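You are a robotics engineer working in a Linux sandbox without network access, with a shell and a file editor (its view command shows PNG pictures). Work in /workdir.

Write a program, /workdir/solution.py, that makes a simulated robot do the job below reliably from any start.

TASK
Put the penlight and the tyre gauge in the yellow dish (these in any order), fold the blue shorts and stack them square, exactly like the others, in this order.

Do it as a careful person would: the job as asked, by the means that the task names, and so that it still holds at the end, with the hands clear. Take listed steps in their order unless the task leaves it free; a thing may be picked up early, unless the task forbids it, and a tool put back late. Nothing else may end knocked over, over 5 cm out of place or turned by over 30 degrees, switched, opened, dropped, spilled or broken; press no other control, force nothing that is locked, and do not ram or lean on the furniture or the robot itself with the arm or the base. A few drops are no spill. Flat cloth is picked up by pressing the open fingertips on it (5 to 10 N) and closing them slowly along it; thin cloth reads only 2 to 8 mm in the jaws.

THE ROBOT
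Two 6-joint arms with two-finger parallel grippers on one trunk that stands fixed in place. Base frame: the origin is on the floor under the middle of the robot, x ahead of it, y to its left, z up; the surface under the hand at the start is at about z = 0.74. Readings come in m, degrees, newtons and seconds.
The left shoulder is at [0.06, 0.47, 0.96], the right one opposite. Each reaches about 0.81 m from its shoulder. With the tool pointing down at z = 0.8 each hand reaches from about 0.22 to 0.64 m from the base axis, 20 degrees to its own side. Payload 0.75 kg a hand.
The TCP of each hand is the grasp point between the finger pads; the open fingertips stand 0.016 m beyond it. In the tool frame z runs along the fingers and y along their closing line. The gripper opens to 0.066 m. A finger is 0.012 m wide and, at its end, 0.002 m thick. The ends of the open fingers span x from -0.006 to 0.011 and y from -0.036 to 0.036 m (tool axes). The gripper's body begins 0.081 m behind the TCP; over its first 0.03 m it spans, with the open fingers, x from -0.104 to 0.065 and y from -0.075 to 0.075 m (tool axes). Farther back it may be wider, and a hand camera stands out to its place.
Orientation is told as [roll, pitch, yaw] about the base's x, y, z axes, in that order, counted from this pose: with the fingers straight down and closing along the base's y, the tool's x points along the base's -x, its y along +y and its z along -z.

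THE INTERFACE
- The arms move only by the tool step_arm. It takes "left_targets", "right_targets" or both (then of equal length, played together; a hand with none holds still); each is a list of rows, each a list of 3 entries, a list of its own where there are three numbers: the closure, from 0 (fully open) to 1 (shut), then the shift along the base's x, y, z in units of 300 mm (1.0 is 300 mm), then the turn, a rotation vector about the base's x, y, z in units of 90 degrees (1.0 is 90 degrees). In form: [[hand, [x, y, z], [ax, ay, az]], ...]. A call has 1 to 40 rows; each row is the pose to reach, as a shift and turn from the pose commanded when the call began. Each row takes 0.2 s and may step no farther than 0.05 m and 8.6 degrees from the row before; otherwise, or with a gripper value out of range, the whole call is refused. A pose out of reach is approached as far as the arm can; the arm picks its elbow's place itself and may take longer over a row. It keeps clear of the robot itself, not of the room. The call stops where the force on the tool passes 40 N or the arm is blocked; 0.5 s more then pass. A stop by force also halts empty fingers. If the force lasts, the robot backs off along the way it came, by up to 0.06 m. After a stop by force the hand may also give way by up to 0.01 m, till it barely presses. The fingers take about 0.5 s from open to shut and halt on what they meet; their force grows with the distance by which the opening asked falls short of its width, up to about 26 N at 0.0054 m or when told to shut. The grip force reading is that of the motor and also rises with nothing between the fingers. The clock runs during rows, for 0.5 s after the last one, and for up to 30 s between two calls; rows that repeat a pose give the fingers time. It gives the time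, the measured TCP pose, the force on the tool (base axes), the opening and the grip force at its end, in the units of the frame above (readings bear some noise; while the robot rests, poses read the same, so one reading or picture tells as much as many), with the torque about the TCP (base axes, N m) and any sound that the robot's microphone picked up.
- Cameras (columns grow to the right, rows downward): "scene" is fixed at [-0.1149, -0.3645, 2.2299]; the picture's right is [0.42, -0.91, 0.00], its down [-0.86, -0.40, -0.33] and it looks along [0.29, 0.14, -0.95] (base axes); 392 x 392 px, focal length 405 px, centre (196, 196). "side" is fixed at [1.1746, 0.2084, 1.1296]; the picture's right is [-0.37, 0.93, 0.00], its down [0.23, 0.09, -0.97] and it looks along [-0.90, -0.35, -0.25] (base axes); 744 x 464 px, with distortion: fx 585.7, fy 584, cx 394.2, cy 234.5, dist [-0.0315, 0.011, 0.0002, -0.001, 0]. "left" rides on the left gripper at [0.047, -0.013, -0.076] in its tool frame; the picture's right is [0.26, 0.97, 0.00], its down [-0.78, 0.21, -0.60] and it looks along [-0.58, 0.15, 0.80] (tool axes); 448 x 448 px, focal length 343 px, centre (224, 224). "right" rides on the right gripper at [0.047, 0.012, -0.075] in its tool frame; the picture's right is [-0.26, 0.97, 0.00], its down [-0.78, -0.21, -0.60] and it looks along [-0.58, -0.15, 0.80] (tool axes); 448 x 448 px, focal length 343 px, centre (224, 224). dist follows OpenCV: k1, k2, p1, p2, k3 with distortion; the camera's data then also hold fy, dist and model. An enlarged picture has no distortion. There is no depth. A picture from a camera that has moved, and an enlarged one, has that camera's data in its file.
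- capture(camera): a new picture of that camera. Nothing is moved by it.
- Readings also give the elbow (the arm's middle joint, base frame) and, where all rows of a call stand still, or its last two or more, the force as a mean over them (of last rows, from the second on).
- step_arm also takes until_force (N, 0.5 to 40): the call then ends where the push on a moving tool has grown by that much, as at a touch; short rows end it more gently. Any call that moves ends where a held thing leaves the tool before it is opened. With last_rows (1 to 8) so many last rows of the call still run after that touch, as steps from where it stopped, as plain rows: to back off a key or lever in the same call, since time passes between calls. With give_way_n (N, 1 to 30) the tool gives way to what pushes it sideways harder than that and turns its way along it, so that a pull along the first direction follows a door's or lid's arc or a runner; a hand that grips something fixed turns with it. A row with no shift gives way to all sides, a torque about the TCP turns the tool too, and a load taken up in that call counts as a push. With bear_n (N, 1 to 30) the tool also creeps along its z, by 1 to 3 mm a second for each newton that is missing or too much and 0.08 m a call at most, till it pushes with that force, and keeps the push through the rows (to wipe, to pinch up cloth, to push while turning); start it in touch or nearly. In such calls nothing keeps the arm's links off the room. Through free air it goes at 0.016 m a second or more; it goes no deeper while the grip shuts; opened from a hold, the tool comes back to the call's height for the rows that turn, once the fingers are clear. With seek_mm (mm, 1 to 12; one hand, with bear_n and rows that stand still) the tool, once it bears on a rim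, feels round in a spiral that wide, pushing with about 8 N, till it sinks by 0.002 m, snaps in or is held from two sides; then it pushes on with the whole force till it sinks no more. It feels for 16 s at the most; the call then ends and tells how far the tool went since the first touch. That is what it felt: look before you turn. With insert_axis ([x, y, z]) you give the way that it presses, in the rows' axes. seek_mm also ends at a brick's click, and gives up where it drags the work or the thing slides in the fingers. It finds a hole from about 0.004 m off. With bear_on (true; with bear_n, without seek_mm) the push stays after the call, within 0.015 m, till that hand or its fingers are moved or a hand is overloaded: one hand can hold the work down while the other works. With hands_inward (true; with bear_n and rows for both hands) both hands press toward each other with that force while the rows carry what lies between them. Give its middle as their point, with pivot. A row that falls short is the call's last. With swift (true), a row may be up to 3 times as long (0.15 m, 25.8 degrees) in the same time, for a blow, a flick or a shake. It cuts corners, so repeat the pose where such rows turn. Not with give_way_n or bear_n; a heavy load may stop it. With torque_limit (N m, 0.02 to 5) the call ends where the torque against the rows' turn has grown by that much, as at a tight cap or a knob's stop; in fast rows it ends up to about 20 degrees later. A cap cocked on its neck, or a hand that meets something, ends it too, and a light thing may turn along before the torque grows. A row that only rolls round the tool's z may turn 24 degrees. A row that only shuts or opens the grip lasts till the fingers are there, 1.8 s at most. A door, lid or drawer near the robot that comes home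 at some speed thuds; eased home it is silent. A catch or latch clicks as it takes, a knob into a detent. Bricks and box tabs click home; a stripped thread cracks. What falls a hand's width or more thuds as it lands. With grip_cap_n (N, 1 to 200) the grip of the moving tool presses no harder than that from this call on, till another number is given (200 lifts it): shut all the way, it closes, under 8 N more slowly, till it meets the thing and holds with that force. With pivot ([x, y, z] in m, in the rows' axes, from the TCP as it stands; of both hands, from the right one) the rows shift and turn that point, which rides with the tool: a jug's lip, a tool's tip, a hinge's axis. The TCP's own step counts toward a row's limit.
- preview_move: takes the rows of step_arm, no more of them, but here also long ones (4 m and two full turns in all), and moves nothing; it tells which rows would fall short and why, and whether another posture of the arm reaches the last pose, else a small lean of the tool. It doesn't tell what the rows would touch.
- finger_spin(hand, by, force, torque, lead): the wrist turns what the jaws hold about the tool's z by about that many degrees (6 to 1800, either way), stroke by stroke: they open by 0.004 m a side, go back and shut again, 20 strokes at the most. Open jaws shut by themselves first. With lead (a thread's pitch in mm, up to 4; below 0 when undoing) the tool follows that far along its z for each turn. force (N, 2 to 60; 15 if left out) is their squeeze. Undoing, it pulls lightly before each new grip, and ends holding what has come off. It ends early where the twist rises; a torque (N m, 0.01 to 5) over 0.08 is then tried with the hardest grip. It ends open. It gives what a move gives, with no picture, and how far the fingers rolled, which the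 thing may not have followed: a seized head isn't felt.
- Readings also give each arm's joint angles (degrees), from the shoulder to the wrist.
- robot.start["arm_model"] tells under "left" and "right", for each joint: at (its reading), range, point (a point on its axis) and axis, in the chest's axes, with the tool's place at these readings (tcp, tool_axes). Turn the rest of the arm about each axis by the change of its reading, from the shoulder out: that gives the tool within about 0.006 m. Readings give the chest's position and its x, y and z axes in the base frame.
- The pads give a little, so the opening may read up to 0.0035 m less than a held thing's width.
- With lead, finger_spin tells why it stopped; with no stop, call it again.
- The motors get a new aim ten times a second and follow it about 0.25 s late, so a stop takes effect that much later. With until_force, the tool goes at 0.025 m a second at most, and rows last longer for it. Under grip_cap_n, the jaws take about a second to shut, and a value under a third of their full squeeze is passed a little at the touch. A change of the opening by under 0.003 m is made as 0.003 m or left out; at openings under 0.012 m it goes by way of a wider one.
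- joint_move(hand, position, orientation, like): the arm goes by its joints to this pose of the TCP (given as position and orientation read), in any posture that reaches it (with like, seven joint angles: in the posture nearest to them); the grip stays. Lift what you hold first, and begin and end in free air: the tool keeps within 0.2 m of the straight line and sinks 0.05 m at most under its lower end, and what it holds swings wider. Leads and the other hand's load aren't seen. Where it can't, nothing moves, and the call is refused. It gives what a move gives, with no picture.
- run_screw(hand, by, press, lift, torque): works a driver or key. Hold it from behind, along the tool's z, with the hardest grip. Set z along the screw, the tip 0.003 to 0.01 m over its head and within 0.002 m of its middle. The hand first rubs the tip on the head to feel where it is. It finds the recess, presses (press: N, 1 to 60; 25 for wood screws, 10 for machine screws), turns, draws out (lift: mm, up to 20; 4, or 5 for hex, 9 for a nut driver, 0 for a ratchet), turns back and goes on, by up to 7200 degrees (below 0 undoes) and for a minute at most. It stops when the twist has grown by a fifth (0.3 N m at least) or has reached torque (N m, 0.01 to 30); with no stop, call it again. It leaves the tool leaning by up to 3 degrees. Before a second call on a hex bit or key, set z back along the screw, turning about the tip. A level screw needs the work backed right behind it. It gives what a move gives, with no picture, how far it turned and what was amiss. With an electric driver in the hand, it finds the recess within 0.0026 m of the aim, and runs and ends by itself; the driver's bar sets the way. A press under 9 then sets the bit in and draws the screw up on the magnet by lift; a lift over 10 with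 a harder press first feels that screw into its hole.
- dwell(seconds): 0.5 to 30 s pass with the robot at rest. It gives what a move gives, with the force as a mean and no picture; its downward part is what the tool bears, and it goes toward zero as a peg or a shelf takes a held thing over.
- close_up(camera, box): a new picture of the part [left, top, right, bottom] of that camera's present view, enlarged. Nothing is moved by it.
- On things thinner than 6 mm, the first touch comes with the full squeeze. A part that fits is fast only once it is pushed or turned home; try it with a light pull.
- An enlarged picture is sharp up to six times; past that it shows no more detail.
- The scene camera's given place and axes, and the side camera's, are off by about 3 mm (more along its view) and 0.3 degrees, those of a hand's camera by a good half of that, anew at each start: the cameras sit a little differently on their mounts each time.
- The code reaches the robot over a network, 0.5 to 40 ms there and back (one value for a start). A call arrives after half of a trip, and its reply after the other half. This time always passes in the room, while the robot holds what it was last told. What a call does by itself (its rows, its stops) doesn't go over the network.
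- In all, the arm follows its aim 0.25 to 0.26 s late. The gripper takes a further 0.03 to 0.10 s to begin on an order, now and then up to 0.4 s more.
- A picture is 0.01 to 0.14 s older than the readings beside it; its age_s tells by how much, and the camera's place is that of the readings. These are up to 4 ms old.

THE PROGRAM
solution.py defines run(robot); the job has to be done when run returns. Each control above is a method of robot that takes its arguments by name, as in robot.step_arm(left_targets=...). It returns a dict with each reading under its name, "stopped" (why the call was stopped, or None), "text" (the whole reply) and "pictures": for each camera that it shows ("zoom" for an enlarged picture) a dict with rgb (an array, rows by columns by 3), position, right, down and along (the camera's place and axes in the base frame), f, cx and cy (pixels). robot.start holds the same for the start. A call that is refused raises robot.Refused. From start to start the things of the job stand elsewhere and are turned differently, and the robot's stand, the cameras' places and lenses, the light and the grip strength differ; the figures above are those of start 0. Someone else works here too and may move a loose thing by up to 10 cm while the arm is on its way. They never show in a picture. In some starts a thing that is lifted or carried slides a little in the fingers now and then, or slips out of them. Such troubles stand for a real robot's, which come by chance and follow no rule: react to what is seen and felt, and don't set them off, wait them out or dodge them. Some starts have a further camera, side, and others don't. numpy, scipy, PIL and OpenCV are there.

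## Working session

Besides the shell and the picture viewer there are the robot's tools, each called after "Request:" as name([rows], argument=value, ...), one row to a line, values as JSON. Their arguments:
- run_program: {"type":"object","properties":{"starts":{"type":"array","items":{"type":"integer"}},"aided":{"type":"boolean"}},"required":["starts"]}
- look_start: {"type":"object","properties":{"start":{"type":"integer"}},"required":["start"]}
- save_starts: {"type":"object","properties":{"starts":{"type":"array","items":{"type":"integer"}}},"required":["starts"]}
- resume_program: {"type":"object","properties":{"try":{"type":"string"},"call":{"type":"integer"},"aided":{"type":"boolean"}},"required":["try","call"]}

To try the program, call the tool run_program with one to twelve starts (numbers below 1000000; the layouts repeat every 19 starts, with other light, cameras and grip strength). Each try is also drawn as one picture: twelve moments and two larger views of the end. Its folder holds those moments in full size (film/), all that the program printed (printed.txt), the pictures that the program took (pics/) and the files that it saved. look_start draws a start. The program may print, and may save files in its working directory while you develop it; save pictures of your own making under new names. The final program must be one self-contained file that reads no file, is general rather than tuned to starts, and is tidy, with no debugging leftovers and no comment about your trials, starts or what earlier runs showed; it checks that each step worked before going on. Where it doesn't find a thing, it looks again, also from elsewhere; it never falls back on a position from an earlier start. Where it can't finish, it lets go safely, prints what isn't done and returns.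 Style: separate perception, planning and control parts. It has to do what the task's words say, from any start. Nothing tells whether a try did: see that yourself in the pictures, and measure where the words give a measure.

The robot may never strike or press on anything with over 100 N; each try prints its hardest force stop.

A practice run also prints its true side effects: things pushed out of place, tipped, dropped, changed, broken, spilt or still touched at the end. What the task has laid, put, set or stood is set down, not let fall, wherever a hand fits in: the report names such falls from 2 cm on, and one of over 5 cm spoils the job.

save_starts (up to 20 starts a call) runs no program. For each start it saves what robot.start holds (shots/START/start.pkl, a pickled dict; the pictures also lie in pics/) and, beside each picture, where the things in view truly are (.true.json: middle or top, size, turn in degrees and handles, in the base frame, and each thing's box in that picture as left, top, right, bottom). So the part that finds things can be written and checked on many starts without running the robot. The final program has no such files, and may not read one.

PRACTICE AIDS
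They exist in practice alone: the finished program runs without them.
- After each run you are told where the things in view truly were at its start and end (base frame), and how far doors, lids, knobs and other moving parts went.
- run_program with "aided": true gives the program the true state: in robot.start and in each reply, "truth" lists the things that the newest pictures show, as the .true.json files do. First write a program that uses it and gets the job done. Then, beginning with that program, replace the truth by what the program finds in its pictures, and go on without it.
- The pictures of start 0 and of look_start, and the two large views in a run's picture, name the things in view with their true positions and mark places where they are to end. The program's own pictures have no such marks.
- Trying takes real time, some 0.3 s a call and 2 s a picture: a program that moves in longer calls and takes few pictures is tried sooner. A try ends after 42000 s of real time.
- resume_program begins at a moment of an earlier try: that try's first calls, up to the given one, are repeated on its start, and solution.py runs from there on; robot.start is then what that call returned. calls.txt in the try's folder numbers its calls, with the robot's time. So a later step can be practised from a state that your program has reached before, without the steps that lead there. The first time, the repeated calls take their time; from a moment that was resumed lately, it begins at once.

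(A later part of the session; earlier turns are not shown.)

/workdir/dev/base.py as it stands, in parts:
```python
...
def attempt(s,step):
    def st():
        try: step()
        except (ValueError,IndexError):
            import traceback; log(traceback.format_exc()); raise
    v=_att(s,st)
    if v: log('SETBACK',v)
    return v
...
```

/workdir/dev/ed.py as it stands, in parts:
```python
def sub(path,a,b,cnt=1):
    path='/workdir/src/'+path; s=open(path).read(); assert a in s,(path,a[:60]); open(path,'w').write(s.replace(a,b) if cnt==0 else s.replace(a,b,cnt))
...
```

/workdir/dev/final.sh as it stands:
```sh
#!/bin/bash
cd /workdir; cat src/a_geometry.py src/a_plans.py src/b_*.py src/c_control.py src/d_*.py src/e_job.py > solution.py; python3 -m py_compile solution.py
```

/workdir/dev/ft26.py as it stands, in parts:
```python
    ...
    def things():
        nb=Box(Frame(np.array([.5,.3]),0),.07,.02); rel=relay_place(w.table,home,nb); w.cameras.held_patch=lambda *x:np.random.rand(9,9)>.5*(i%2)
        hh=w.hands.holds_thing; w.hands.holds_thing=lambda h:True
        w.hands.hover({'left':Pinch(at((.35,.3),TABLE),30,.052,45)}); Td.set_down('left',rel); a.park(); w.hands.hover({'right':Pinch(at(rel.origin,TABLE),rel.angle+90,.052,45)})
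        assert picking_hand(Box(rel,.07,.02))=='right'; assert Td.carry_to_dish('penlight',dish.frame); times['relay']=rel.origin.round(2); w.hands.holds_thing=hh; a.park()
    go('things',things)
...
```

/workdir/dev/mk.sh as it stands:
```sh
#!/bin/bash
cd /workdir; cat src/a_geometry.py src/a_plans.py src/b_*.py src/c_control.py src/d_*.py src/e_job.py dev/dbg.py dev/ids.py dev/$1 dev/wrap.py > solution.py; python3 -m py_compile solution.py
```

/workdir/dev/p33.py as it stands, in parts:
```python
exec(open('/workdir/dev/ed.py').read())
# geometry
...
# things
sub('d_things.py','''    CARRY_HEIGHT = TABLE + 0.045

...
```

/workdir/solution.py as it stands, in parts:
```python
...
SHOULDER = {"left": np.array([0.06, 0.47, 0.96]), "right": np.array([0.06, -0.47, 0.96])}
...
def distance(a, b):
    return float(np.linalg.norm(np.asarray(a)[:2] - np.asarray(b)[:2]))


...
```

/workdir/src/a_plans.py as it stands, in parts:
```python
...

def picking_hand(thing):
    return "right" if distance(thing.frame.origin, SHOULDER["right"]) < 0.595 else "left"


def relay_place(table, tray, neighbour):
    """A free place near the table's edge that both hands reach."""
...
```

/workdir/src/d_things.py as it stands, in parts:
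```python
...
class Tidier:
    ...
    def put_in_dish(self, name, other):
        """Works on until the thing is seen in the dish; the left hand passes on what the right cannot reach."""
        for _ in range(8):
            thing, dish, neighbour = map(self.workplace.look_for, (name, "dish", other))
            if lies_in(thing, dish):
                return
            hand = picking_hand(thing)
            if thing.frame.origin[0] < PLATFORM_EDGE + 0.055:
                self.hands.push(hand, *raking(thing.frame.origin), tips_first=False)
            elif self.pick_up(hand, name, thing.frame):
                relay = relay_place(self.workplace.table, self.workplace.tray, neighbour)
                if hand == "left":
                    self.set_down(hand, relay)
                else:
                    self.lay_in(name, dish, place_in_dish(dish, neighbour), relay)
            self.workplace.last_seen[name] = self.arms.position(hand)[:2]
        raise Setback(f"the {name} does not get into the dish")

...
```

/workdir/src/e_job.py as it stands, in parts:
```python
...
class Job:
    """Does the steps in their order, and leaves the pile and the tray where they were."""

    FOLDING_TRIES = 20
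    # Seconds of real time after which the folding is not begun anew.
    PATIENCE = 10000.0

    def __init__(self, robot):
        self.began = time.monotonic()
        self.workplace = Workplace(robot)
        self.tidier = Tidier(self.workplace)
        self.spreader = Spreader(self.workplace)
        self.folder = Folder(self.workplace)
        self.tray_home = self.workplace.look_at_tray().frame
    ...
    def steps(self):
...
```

```bash
cd /workdir; python3 - <<'E'
exec(open('/workdir/dev/ed.py').read())
sub('a_plans.py','''def picking_hand(thing):
    return "right" if distance(thing.frame.origin, SHOULDER["right"]) < 0.595 else "left"
''','''def picking_hand(thing, relay):
    """The right hand takes what lies in its easy reach and what has been passed on to it."""
    point = thing.frame.origin
    return "right" if distance(point, SHOULDER["right"]) < 0.595 or distance(point, relay.origin) < 0.04 else "left"
''')
sub('d_things.py','''            hand = picking_hand(thing)
''','''            relay = relay_place(self.workplace.table, self.workplace.tray, neighbour)
            hand = picking_hand(thing, relay)
''')
sub('d_things.py','''                relay = relay_place(self.workplace.table, self.workplace.tray, neighbour)
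                if hand == "left":''','''                if hand == "left":''')
sub('e_job.py','PATIENCE = 10000.0','PATIENCE = 30000.0')
E
sed -i "s/picking_hand(Box(rel,.07,.02))/picking_hand(Box(rel,.07,.02),rel)/; s/Pinch(at(rel.origin,TABLE),rel.angle+90/Pinch(at(rel.origin+(0.028,0.028),TABLE),rel.angle+90/" dev/ft26.py
sed -n 148,165p src/d_things.py
dev/mk.sh base.py && (FK=/tmp/fk timeout 170 python3 dev/ft26.py 0 1 2 3 4 5 6 7 8 9 > /tmp/dry1.txt 2>&1 & FK=/tmp/fk2 timeout 170 python3 dev/ft26.py 10 11 12 13 14 15 16 17 18 > /tmp/dry2.txt 2>&1; wait); cut -c1-150 /tmp/dry1.txt /tmp/dry2.txt
dev/final.sh; cp solution.py dev/final_044.py
cat >> solution.py <<'E'


_whole = run


class _Cut(BaseException):
    pass


class _Timed:
    def __init__(self, robot):
        self._robot, self._t0 = robot, time.time()
        self.start, self.Refused = robot.start, robot.Refused

    def __getattr__(self, name):
        if time.time() - self._t0 > 540:
            raise _Cut()
        return getattr(self._robot, name)


def run(robot):
    if "truth" not in robot.start:
        return _whole(robot)
    t0 = time.time()
    try:
        job = Job(_Timed(robot))
        for shortcoming, step in job.steps()[:2]:
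            print(shortcoming, "->", job.attempt(step), round(time.time() - t0))
            job.attempt(job.clear_hands)
    except _Cut:
        print("cut by the test's own time cap")
E
python3 -m py_compile solution.py; grep -n "time\." dev/wrap.py dev/base.py dev/dbg.py | head; ls -d */043_start407 */*/043_start407 2>/dev/null; head -40 $(ls -d */043_start407* 2>/dev/null | head -1)/printed.txt | cut -c1-160
```

```text
    def put_in_dish(self, name, other):
        """Works on until the thing is seen in the dish; the left hand passes on what the right cannot reach."""
        for _ in range(8):
            thing, dish, neighbour = map(self.workplace.look_for, (name, "dish", other))
            if lies_in(thing, dish):
                return
            relay = relay_place(self.workplace.table, self.workplace.tray, neighbour)
            hand = picking_hand(thing, relay)
            if thing.frame.origin[0] < PLATFORM_EDGE + 0.055:
                self.hands.push(hand, *raking(thing.frame.origin), tips_first=False)
            elif self.pick_up(hand, name, thing.frame):
                if hand == "left":
                    self.set_down(hand, relay)
                else:
                    self.lay_in(name, dish, place_in_dish(dish, neighbour), relay)
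            self.workplace.last_seen[name] = self.arms.position(hand)[:2]
        raise Setback(f"the {name} does not get into the dish")

0 726 [ 0.24  0.47 -0.93  0.26] [] {'relay': array([ 0.33, -0.02]), 'flatyaw': 134, 'stripyaw': 0, 'packyaw': 0}
1 784 [ 0.19  0.82 -0.6   0.26] [] {'relay': array([ 0.32, -0.02]), 'flatyaw': 10, 'stripyaw': 0, 'packyaw': 0}
2 780 [ 0.33  0.77 -0.56  0.36] [] {'relay': array([ 0.42, -0.02]), 'flatyaw': 10, 'stripyaw': 0, 'packyaw': 0}
3 765 [ 0.18  0.6  -0.82  0.26] [] {'relay': array([ 0.32, -0.02]), 'flatyaw': 10, 'stripyaw': 0, 'packyaw': 0}
4 764 [ 0.28  0.71 -0.72  0.31] [] {'relay': array([ 0.37, -0.02]), 'flatyaw': 10, 'stripyaw': 0, 'packyaw': 0}
5 786 [ 0.18  0.72 -0.68  0.26] [] {'relay': array([ 0.32, -0.02]), 'flatyaw': 10, 'stripyaw': 0, 'packyaw': 0}
6 743 [ 0.18  0.6  -0.82  0.26] [] {'relay': array([ 0.32, -0.02]), 'flatyaw': 134, 'stripyaw': 0, 'packyaw': 0}
7 768 [ 0.28  0.62 -0.82  0.31] [] {'relay': array([ 0.37, -0.02]), 'flatyaw': 10, 'stripyaw': 0, 'packyaw': 0}
8 774 [ 0.33  0.76 -0.66  0.36] [] {'relay': array([ 0.42, -0.02]), 'flatyaw': 10, 'stripyaw': 0, 'packyaw': 0}
9 776 [ 0.18  0.7  -0.72  0.26] [] {'relay': array([ 0.32, -0.02]), 'flatyaw': 10, 'stripyaw': 0, 'packyaw': 0}
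10 773 [ 0.28  0.61 -0.82  0.31] [] {'relay': array([ 0.37, -0.02]), 'flatyaw': 10, 'stripyaw': 0, 'packyaw': 0}
11 780 [ 0.18  0.55 -0.86  0.26] [] {'relay': array([ 0.32, -0.02]), 'flatyaw': 10, 'stripyaw': 0, 'packyaw': 0}
12 775 [ 0.23  0.66 -0.77  0.26] [] {'relay': array([ 0.32, -0.02]), 'flatyaw': 10, 'stripyaw': 0, 'packyaw': 0}
13 778 [ 0.33  0.76 -0.66  0.35] [] {'relay': array([ 0.42, -0.02]), 'flatyaw': 10, 'stripyaw': 0, 'packyaw': 0}
14 753 [ 0.23  0.56 -0.86  0.26] [] {'relay': array([ 0.32, -0.02]), 'flatyaw': 134, 'stripyaw': 0, 'packyaw': 0}
15 776 [ 0.28  0.72 -0.71  0.31] [] {'relay': array([ 0.37, -0.02]), 'flatyaw': 10, 'stripyaw': 0, 'packyaw': 0}
16 774 [ 0.25  0.66 -0.77  0.27] [] {'relay': array([ 0.34, -0.02]), 'flatyaw': 10, 'stripyaw': 0, 'packyaw': 0}
17 768 [ 0.23  0.56 -0.81  0.26] [] {'relay': array([ 0.32, -0.02]), 'flatyaw': 134, 'stripyaw': 0, 'packyaw': 0}
18 731 [ 0.18  0.5  -0.92  0.26] [] {'relay': array([ 0.32, -0.02]), 'flatyaw': 134, 'stripyaw': 0, 'packyaw': 0}
dev/base.py:38:    if time.time()-T0>CAP: raise KeyError('dev cap')
dev/dbg.py:4:LOG=open('log.txt','w',buffering=1); T0=time.time()
dev/dbg.py:28:    o=f"#{s.robot.n} [{s.readings['clock']:.1f} rt{time.time()-T0:.0f}] {'<'.join(names)}"
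runs/043_start407
Not done: the penlight is not in the dish (the penlight does not get into the dish).
ERR KeyError('dev cap')
```

Request:
run_program(starts=[407,401,412], aided=true)

```text
start 407: the program ran to its end; ended at 117 s after 111 calls; force stops 0; side effects: none; picture: runs/044_start407/film.png
truly, at the start (base frame, m): penlight middle [0.438, 0.425, 0.751], turned 111.0 degrees; yellow dish inside top [0.42, -0.37, 0.744], turned -90.0 degrees; tyre gauge middle [0.399, 0.305, 0.749], turned 105.0 degrees; blue shorts middle [0.621, 0.473, 0.777], its own corners (two of the hem, then the upper outer ends) [[0.609, 0.428, 0.745], [0.739, 0.432, 0.745], [0.741, 0.537, 0.75], [0.594, 0.567, 0.746]], the middle of its top edge [0.697, 0.491, 0.745], 18% lying open; grey laundry tray middle [0.642, 0.478, 0.762], turned -2.0 degrees
truly, at the end (base frame, m): penlight middle [0.4, -0.34, 0.755], turned 88.0 degrees; yellow dish inside top [0.42, -0.37, 0.744], turned -90.0 degrees; tyre gauge middle [0.436, -0.342, 0.753], turned 87.0 degrees; blue shorts middle [0.627, 0.473, 0.777], its own corners (two of the hem, then the upper outer ends) [[0.616, 0.428, 0.745], [0.746, 0.435, 0.745], [0.747, 0.539, 0.75], [0.599, 0.567, 0.746]], the middle of its top edge [0.703, 0.492, 0.745], 18% lying open
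the penlight is not in the dish -> None 66
the tyre gauge is not in the dish -> None 109

start 401: the program ran to its end; ended at 114 s after 112 calls; force stops 0; side effects: none; picture: runs/044_start401/film.png
truly, at the start (base frame, m): penlight middle [0.461, 0.478, 0.751], turned 80.0 degrees; yellow dish inside top [0.42, -0.37, 0.744], turned -90.0 degrees; tyre gauge middle [0.399, 0.481, 0.749], turned -108.0 degrees; blue shorts middle [0.644, 0.415, 0.777], its own corners (two of the hem, then the upper outer ends) [[0.632, 0.37, 0.745], [0.762, 0.375, 0.745], [0.764, 0.48, 0.75], [0.617, 0.51, 0.746]], the middle of its top edge [0.72, 0.434, 0.745], 18% lying open
truly, at the end (base frame, m): penlight middle [0.397, -0.358, 0.755], turned 82.0 degrees; yellow dish inside top [0.418, -0.37, 0.744], turned -90.0 degrees; tyre gauge middle [0.431, -0.371, 0.753], turned -92.0 degrees; blue shorts middle [0.644, 0.415, 0.777], its own corners (two of the hem, then the upper outer ends) [[0.632, 0.37, 0.745], [0.762, 0.375, 0.745], [0.764, 0.48, 0.75], [0.617, 0.51, 0.746]], the middle of its top edge [0.72, 0.434, 0.745], 18% lying open
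the penlight is not in the dish -> None 53
the tyre gauge is not in the dish -> None 98

start 412: the program ran to its end; ended at 112 s after 107 calls; force stops 0; side effects: none; picture: runs/044_start412/film.png
truly, at the start (base frame, m): penlight middle [0.425, 0.517, 0.751], turned -106.0 degrees; yellow dish inside top [0.42, -0.37, 0.744], turned -90.0 degrees; tyre gauge middle [0.37, 0.393, 0.749], turned 66.0 degrees; blue shorts middle [0.624, 0.47, 0.777], its own corners (two of the hem, then the upper outer ends) [[0.609, 0.426, 0.745], [0.74, 0.422, 0.745], [0.748, 0.526, 0.75], [0.603, 0.566, 0.746]], the middle of its top edge [0.701, 0.483, 0.745], 18% lying open
truly, at the end (base frame, m): penlight middle [0.397, -0.388, 0.755], turned -89.0 degrees; yellow dish inside top [0.42, -0.37, 0.744], turned -90.0 degrees; tyre gauge middle [0.433, -0.371, 0.753], turned 91.0 degrees; blue shorts middle [0.624, 0.47, 0.777], its own corners (two of the hem, then the upper outer ends) [[0.609, 0.426, 0.745], [0.74, 0.422, 0.745], [0.748, 0.526, 0.75], [0.603, 0.566, 0.746]], the middle of its top edge [0.701, 0.483, 0.745], 18% lying open
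the penlight is not in the dish -> None 54
the tyre gauge is not in the dish -> None 96
```

```bash
cd /workdir; dev/final.sh; cmp solution.py dev/final_044.py && echo final on disk
```

```text
final on disk
```

```bash
cd /workdir; sed -i 's/PATIENCE = 30000.0/PATIENCE = 7500.0/' src/e_job.py; dev/final.sh; cp solution.py dev/final_045.py; rm -rf dev/src_045; cp -r src dev/src_045; grep -n "PATIENCE\|truth\|open(" solution.py; wc -l solution.py
```

```text
2322:    PATIENCE = 7500.0
2365:            last = not tries_left or time.monotonic() - self.began > self.PATIENCE
2438 solution.py
```

Request:
run_program(starts=[327,328,329,330,331,332,333,334,335,336,337,338])

```text
start 327: the program ran to its end; ended at 856 s after 521 calls; force stops 0; side effects: none; picture: runs/045_start327/film.png
truly, at the start (base frame, m): penlight middle [0.353, 0.516, 0.751], turned 118.0 degrees; yellow dish inside top [0.37, -0.42, 0.744], turned -90.0 degrees; tyre gauge middle [0.527, 0.224, 0.749], turned -26.0 degrees; blue shorts middle [0.59, 0.456, 0.777], its own corners (two of the hem, then the upper outer ends) [[0.587, 0.41, 0.745], [0.714, 0.441, 0.745], [0.694, 0.544, 0.75], [0.544, 0.543, 0.746]], the middle of its top edge [0.661, 0.489, 0.745], 18% lying open
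truly, at the end (base frame, m): penlight middle [0.348, -0.404, 0.755], turned 91.0 degrees; yellow dish inside top [0.37, -0.42, 0.744], turned -90.0 degrees; tyre gauge middle [0.382, -0.422, 0.753], turned -86.0 degrees; blue shorts middle [0.523, 0.06, 0.772], its own corners (two of the hem, then the upper outer ends) [[0.503, 0.01, 0.741], [0.526, 0.008, 0.741], [0.528, 0.129, 0.744], [0.604, 0.164, 0.742]], the middle of its top edge [0.447, 0.142, 0.751], 15% lying open
Folding anew: the shorts are not folded neatly.
Not done: the shorts are not folded and stacked (the shorts are not folded neatly).
Not done: the tray is not back in its place (the shorts lie in its way).

start 328: the program ran to its end; ended at 930 s after 584 calls; force stops 0; side effects: none; picture: runs/045_start328/film.png
truly, at the start (base frame, m): penlight middle [0.288, 0.385, 0.751], turned 64.0 degrees; yellow dish inside top [0.27, -0.42, 0.744], turned -90.0 degrees; tyre gauge middle [0.374, 0.292, 0.749], turned 168.0 degrees; blue shorts middle [0.468, 0.465, 0.777], its own corners (two of the hem, then the upper outer ends) [[0.458, 0.42, 0.745], [0.588, 0.431, 0.745], [0.585, 0.535, 0.75], [0.437, 0.558, 0.746]], the middle of its top edge [0.543, 0.487, 0.745], 18% lying open; grey laundry tray middle [0.489, 0.472, 0.762], turned 1.0 degrees; folded blue shorts middle [0.504, -0.313, 0.764], turned -65.0 degrees; folded blue shorts middle [0.487, -0.301, 0.748], turned -68.0 degrees
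truly, at the end (base frame, m): penlight middle [0.257, -0.411, 0.755], turned 67.0 degrees; yellow dish inside top [0.272, -0.42, 0.744], turned -90.0 degrees; tyre gauge middle [0.287, -0.42, 0.753], turned 79.0 degrees; blue shorts middle [0.48, -0.259, 0.782], its own corners (two of the hem, then the upper outer ends) [[0.599, -0.43, 0.783], [0.621, -0.149, 0.755], [0.577, -0.111, 0.771], [0.629, -0.317, 0.786]], the middle of its top edge [0.561, -0.146, 0.799], 37% lying open; yellow dish middle [0.272, -0.42, 0.752], turned -90.0 degrees
Folding anew: the shorts do not lie square on the pile.
Not done: the shorts are not folded and stacked (the shorts do not lie square on the pile).

start 329: the program ran to its end; ended at 556 s after 372 calls; force stops 1, the hardest at 40 N; side effects: none; picture: runs/045_start329/film.png
truly, at the start (base frame, m): penlight middle [0.247, 0.429, 0.751], turned -25.0 degrees; yellow dish inside top [0.27, -0.52, 0.744], turned -90.0 degrees; tyre gauge middle [0.256, 0.14, 0.749], turned 108.0 degrees; blue shorts middle [0.465, 0.263, 0.777], its own corners (two of the hem, then the upper outer ends) [[0.455, 0.218, 0.745], [0.585, 0.229, 0.745], [0.582, 0.334, 0.75], [0.433, 0.356, 0.746]], the middle of its top edge [0.54, 0.285, 0.745], 18% lying open; grey laundry tray middle [0.486, 0.27, 0.762], turned 1.0 degrees
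truly, at the end (base frame, m): penlight middle [0.25, -0.515, 0.755], turned -101.0 degrees; yellow dish inside top [0.27, -0.52, 0.744], turned -90.0 degrees; tyre gauge middle [0.285, -0.506, 0.753], turned 90.0 degrees; blue shorts middle [0.556, -0.489, 0.783], its own corners (two of the hem, then the upper outer ends) [[0.636, -0.646, 0.774], [0.625, -0.635, 0.774], [0.678, -0.522, 0.817], [0.69, -0.519, 0.787]], the middle of its top edge [0.694, -0.381, 0.783], 30% lying open; yellow dish middle [0.27, -0.52, 0.752], turned -90.0 degrees

start 330: the program ran to its end; ended at 898 s after 556 calls; force stops 0; side effects: none; picture: runs/045_start330/film.png
truly, at the start (base frame, m): penlight middle [0.384, 0.471, 0.751], turned -126.0 degrees; yellow dish inside top [0.37, -0.52, 0.744], turned -90.0 degrees; tyre gauge middle [0.381, 0.287, 0.749], turned 149.0 degrees; blue shorts middle [0.6, 0.296, 0.777], its own corners (two of the hem, then the upper outer ends) [[0.58, 0.254, 0.745], [0.709, 0.236, 0.745], [0.73, 0.338, 0.75], [0.59, 0.394, 0.746]], the middle of its top edge [0.678, 0.3, 0.745], 18% lying open; grey laundry tray middle [0.621, 0.298, 0.762], turned -12.0 degrees
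truly, at the end (base frame, m): penlight middle [0.349, -0.527, 0.755], turned -90.0 degrees; yellow dish inside top [0.37, -0.52, 0.744], turned -90.0 degrees; tyre gauge middle [0.383, -0.512, 0.753], turned 86.0 degrees; blue shorts middle [0.558, -0.538, 0.783], its own corners (two of the hem, then the upper outer ends) [[0.596, -0.707, 0.784], [0.561, -0.696, 0.787], [0.695, -0.602, 0.793], [0.702, -0.58, 0.783]], the middle of its top edge [0.719, -0.428, 0.792], 30% lying open; yellow dish middle [0.37, -0.52, 0.752], turned -90.0 degrees
Folding anew: the left hand does not reach [0.78 0.51 0.76].

start 331: the program ran to its end; ended at 583 s after 383 calls; force stops 0; side effects: none; picture: runs/045_start331/film.png
truly, at the start (base frame, m): penlight middle [0.439, 0.425, 0.751], turned 111.0 degrees; yellow dish inside top [0.42, -0.37, 0.744], turned -90.0 degrees; tyre gauge middle [0.399, 0.305, 0.749], turned 105.0 degrees; blue shorts middle [0.621, 0.473, 0.777], its own corners (two of the hem, then the upper outer ends) [[0.609, 0.428, 0.745], [0.74, 0.432, 0.745], [0.742, 0.537, 0.75], [0.594, 0.567, 0.746]], the middle of its top edge [0.697, 0.49, 0.745], 18% lying open
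truly, at the end (base frame, m): penlight middle [0.392, -0.352, 0.755], turned 87.0 degrees; yellow dish inside top [0.415, -0.371, 0.744], turned -90.0 degrees; tyre gauge middle [0.426, -0.356, 0.753], turned 88.0 degrees; blue shorts middle [0.702, -0.369, 0.783], its own corners (two of the hem, then the upper outer ends) [[0.723, -0.553, 0.774], [0.724, -0.532, 0.774], [0.818, -0.445, 0.812], [0.843, -0.416, 0.791]], the middle of its top edge [0.857, -0.277, 0.787], 30% lying open

start 332: the program ran to its end; ended at 549 s after 373 calls; force stops 1, the hardest at 40 N; side effects: none; picture: runs/045_start332/film.png
truly, at the start (base frame, m): penlight middle [0.248, 0.442, 0.751], turned -69.0 degrees; yellow dish inside top [0.27, -0.42, 0.744], turned -90.0 degrees; tyre gauge middle [0.27, 0.209, 0.749], turned -80.0 degrees; blue shorts middle [0.475, 0.473, 0.777], its own corners (two of the hem, then the upper outer ends) [[0.458, 0.43, 0.745], [0.588, 0.419, 0.745], [0.603, 0.522, 0.75], [0.46, 0.57, 0.746]], the middle of its top edge [0.553, 0.482, 0.745], 18% lying open; grey laundry tray middle [0.497, 0.476, 0.762], turned -9.0 degrees
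truly, at the end (base frame, m): penlight middle [0.244, -0.419, 0.755], turned -98.0 degrees; yellow dish inside top [0.265, -0.42, 0.744], turned -91.0 degrees; tyre gauge middle [0.279, -0.416, 0.753], turned -90.0 degrees; blue shorts middle [0.483, -0.307, 0.782], its own corners (two of the hem, then the upper outer ends) [[0.525, -0.475, 0.784], [0.484, -0.492, 0.773], [0.601, -0.411, 0.786], [0.615, -0.363, 0.788]], the middle of its top edge [0.65, -0.243, 0.787], 32% lying open; yellow dish middle [0.265, -0.42, 0.752], turned -91.0 degrees

start 333: the program ran to its end; ended at 968 s after 585 calls; force stops 0; side effects: none; picture: runs/045_start333/film.png
truly, at the start (base frame, m): penlight middle [0.364, 0.427, 0.751], turned 51.0 degrees; yellow dish inside top [0.37, -0.52, 0.744], turned -90.0 degrees; tyre gauge middle [0.414, 0.131, 0.749], turned 51.0 degrees; blue shorts middle [0.558, 0.367, 0.777], its own corners (two of the hem, then the upper outer ends) [[0.541, 0.324, 0.745], [0.672, 0.316, 0.745], [0.684, 0.42, 0.75], [0.54, 0.464, 0.746]], the middle of its top edge [0.635, 0.378, 0.745], 18% lying open; grey laundry tray middle [0.579, 0.371, 0.762], turned -7.0 degrees
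truly, at the end (base frame, m): penlight middle [0.35, -0.51, 0.755], turned 88.0 degrees; yellow dish inside top [0.37, -0.52, 0.744], turned -90.0 degrees; tyre gauge middle [0.384, -0.511, 0.753], turned 92.0 degrees; blue shorts middle [0.58, -0.529, 0.783], its own corners (two of the hem, then the upper outer ends) [[0.579, -0.686, 0.776], [0.616, -0.699, 0.778], [0.72, -0.563, 0.774], [0.715, -0.588, 0.785]], the middle of its top edge [0.732, -0.414, 0.801], 31% lying open; yellow dish middle [0.37, -0.52, 0.752], turned -90.0 degrees
Folding anew: the arms do not get through the laying.

start 334: the program ran to its end; ended at 579 s after 387 calls; force stops 0; side effects: none; picture: runs/045_start334/film.png
truly, at the start (base frame, m): penlight middle [0.296, 0.329, 0.751], turned 124.0 degrees; yellow dish inside top [0.27, -0.57, 0.744], turned -90.0 degrees; tyre gauge middle [0.268, 0.089, 0.749], turned -159.0 degrees; blue shorts middle [0.495, 0.303, 0.777], its own corners (two of the hem, then the upper outer ends) [[0.477, 0.26, 0.745], [0.607, 0.249, 0.745], [0.622, 0.352, 0.75], [0.48, 0.4, 0.746]], the middle of its top edge [0.573, 0.312, 0.745], 18% lying open; grey laundry tray middle [0.516, 0.306, 0.762], turned -9.0 degrees
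truly, at the end (base frame, m): penlight middle [0.251, -0.551, 0.755], turned 89.0 degrees; yellow dish inside top [0.272, -0.569, 0.744], turned -90.0 degrees; tyre gauge middle [0.289, -0.565, 0.753], turned 99.0 degrees; blue shorts middle [0.506, -0.515, 0.783], its own corners (two of the hem, then the upper outer ends) [[0.525, -0.687, 0.785], [0.53, -0.66, 0.774], [0.624, -0.599, 0.804], [0.632, -0.598, 0.783]], the middle of its top edge [0.682, -0.44, 0.785], 29% lying open; yellow dish middle [0.272, -0.569, 0.752], turned -90.0 degrees

start 335: the program ran to its end; ended at 533 s after 356 calls; force stops 0; side effects: none; picture: runs/045_start335/film.png
truly, at the start (base frame, m): penlight middle [0.297, 0.483, 0.751], turned 156.0 degrees; yellow dish inside top [0.32, -0.47, 0.744], turned -90.0 degrees; tyre gauge middle [0.33, 0.408, 0.749], turned -32.0 degrees; blue shorts middle [0.556, 0.4, 0.777], its own corners (two of the hem, then the upper outer ends) [[0.535, 0.359, 0.745], [0.663, 0.337, 0.745], [0.687, 0.438, 0.75], [0.549, 0.498, 0.746]], the middle of its top edge [0.634, 0.402, 0.745], 18% lying open; grey laundry tray middle [0.577, 0.402, 0.762], turned -14.0 degrees
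truly, at the end (base frame, m): penlight middle [0.303, -0.458, 0.755], turned 84.0 degrees; yellow dish inside top [0.32, -0.47, 0.744], turned -90.0 degrees; tyre gauge middle [0.335, -0.471, 0.753], turned -93.0 degrees; blue shorts middle [0.565, -0.371, 0.782], its own corners (two of the hem, then the upper outer ends) [[0.645, -0.535, 0.786], [0.59, -0.514, 0.787], [0.712, -0.411, 0.802], [0.712, -0.434, 0.789]], the middle of its top edge [0.726, -0.26, 0.771], 31% lying open; yellow dish middle [0.32, -0.47, 0.752], turned -90.0 degrees

start 336: the program ran to its end; ended at 1180 s after 699 calls; force stops 0; side effects: none; picture: runs/045_start336/film.png
truly, at the start (base frame, m): penlight middle [0.425, 0.517, 0.751], turned -106.0 degrees; yellow dish inside top [0.42, -0.37, 0.744], turned -90.0 degrees; tyre gauge middle [0.37, 0.393, 0.749], turned 66.0 degrees; blue shorts middle [0.624, 0.47, 0.777], its own corners (two of the hem, then the upper outer ends) [[0.609, 0.426, 0.745], [0.74, 0.422, 0.745], [0.748, 0.526, 0.75], [0.603, 0.566, 0.746]], the middle of its top edge [0.701, 0.483, 0.745], 18% lying open
truly, at the end (base frame, m): penlight middle [0.395, -0.396, 0.755], turned -91.0 degrees; yellow dish inside top [0.417, -0.384, 0.744], turned -96.0 degrees; tyre gauge middle [0.43, -0.382, 0.753], turned 86.0 degrees; blue shorts middle [0.692, -0.282, 0.782], its own corners (two of the hem, then the upper outer ends) [[0.638, -0.453, 0.747], [0.666, -0.453, 0.788], [0.833, -0.363, 0.785], [0.798, -0.385, 0.783]], the middle of its top edge [0.881, -0.231, 0.795], 32% lying open
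Folding anew: the shorts do not lie square on the pile.
Not done: the shorts are not folded and stacked (the shorts do not lie square on the pile).

start 337: the program ran to its end; ended at 872 s after 529 calls; force stops 0; side effects: none; picture: runs/045_start337/film.png
truly, at the start (base frame, m): penlight middle [0.311, 0.447, 0.751], turned -97.0 degrees; yellow dish inside top [0.32, -0.57, 0.744], turned -90.0 degrees; tyre gauge middle [0.282, 0.133, 0.749], turned 89.0 degrees; blue shorts middle [0.481, 0.196, 0.777], its own corners (two of the hem, then the upper outer ends) [[0.486, 0.149, 0.745], [0.606, 0.201, 0.745], [0.57, 0.299, 0.75], [0.422, 0.274, 0.746]], the middle of its top edge [0.546, 0.24, 0.745], 18% lying open; grey laundry tray middle [0.498, 0.209, 0.762], turned 19.0 degrees
truly, at the end (base frame, m): penlight middle [0.307, -0.574, 0.755], turned -85.0 degrees; yellow dish inside top [0.323, -0.57, 0.744], turned -90.0 degrees; tyre gauge middle [0.339, -0.554, 0.753], turned 92.0 degrees; blue shorts middle [0.545, -0.513, 0.784], its own corners (two of the hem, then the upper outer ends) [[0.594, -0.677, 0.781], [0.617, -0.666, 0.774], [0.697, -0.552, 0.777], [0.691, -0.55, 0.803]], the middle of its top edge [0.688, -0.381, 0.802], 29% lying open; yellow dish middle [0.323, -0.57, 0.752], turned -90.0 degrees
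Folding anew: the shorts are not folded neatly.

start 338: the program ran to its end; ended at 1067 s after 633 calls; force stops 1, the hardest at 40 N; side effects: none; picture: runs/045_start338/film.png
truly, at the start (base frame, m): penlight middle [0.379, 0.395, 0.751], turned -77.0 degrees; yellow dish inside top [0.37, -0.42, 0.744], turned -90.0 degrees; tyre gauge middle [0.548, 0.2, 0.749], turned -18.0 degrees; blue shorts middle [0.594, 0.459, 0.777], its own corners (two of the hem, then the upper outer ends) [[0.583, 0.414, 0.745], [0.714, 0.424, 0.745], [0.711, 0.529, 0.75], [0.563, 0.553, 0.746]], the middle of its top edge [0.669, 0.481, 0.745], 18% lying open; grey laundry tray middle [0.614, 0.466, 0.762], turned 1.0 degrees
truly, at the end (base frame, m): penlight middle [0.35, -0.427, 0.755], turned -95.0 degrees; yellow dish inside top [0.367, -0.424, 0.744], turned -89.0 degrees; tyre gauge middle [0.383, -0.424, 0.753], turned -96.0 degrees; blue shorts middle [0.603, -0.42, 0.782], its own corners (two of the hem, then the upper outer ends) [[0.672, -0.605, 0.76], [0.693, -0.54, 0.792], [0.76, -0.401, 0.774], [0.758, -0.453, 0.79]], the middle of its top edge [0.726, -0.276, 0.785], 33% lying open
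Folding anew: the shorts do not lie square on the pile.
Not done: the shorts are not folded and stacked (the shorts do not lie square on the pile).
```

```bash
cd /workdir; sed -i 's/PATIENCE = 7500.0/PATIENCE = 30000.0/' src/e_job.py; dev/final.sh; diff solution.py dev/final_045.py; timeout 25 python3 dev/t_rf.py '045_start*' 340 4 | cut -c1-140
```

```text
2322c2322
<     PATIENCE = 30000.0
---
>     PATIENCE = 7500.0
045_start328 347 [15 -9  1  5] 0.0033
045_start328 592 [12 -2 28 57] 0.0033
045_start329 353 [-1 -6 -4  7] 0.0039
045_start330 547 [ 0 -1 -5  1] 0.0029
045_start331 364 [ 7 -4 -4  9] 0.0025
045_start332 351 [ 0  6  0 12] 0.0043
045_start333 333 [  2 -13  -2   0] 0.003
045_start333 574 [1 8 1 7] 0.003
045_start334 369 [-1 -8  5  7] 0.0032
045_start335 337 [11 -5  1  1] 0.0033
045_start336 358 [ 2 -8  1 22] 0.0032
045_start336 670 [11 22  7  7] 0.0029
045_start337 517 [ 1  0  0 -1] 0.0031
045_start338 333 [18  3 13  6] 0.0032
045_start338 620 [11  9  0 17] 0.0034
```

View /workdir/view/a.png

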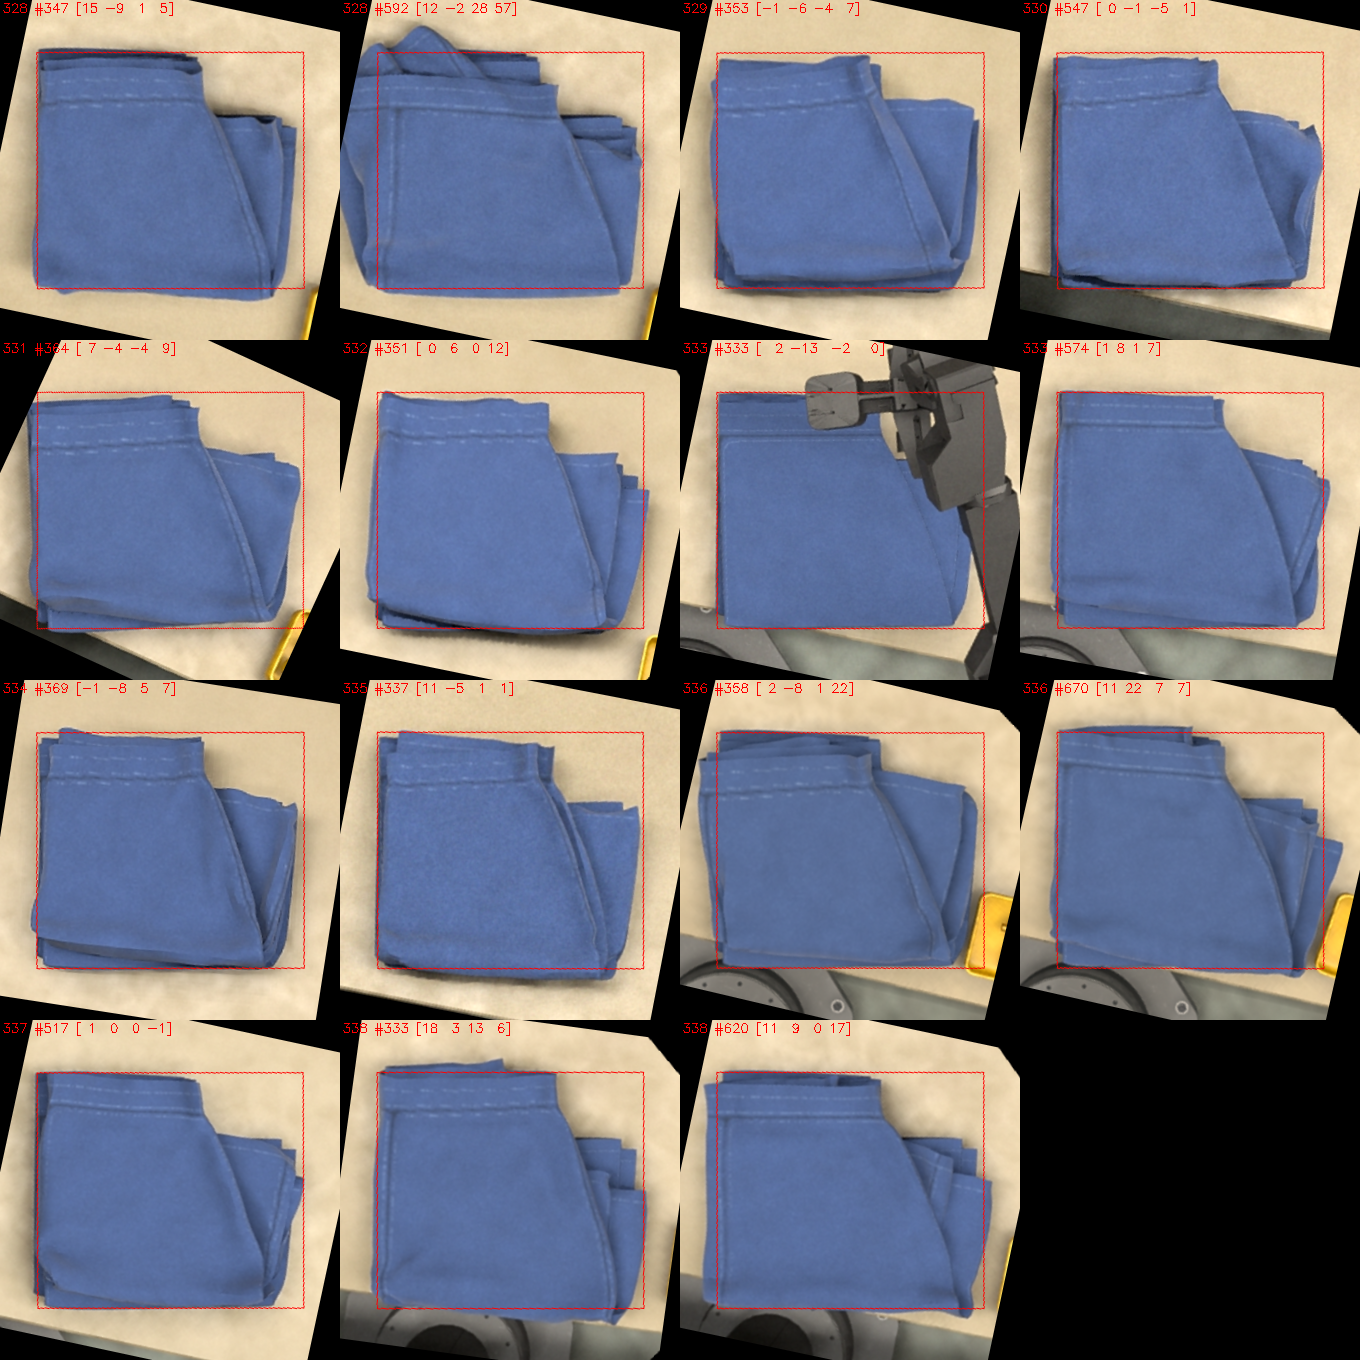

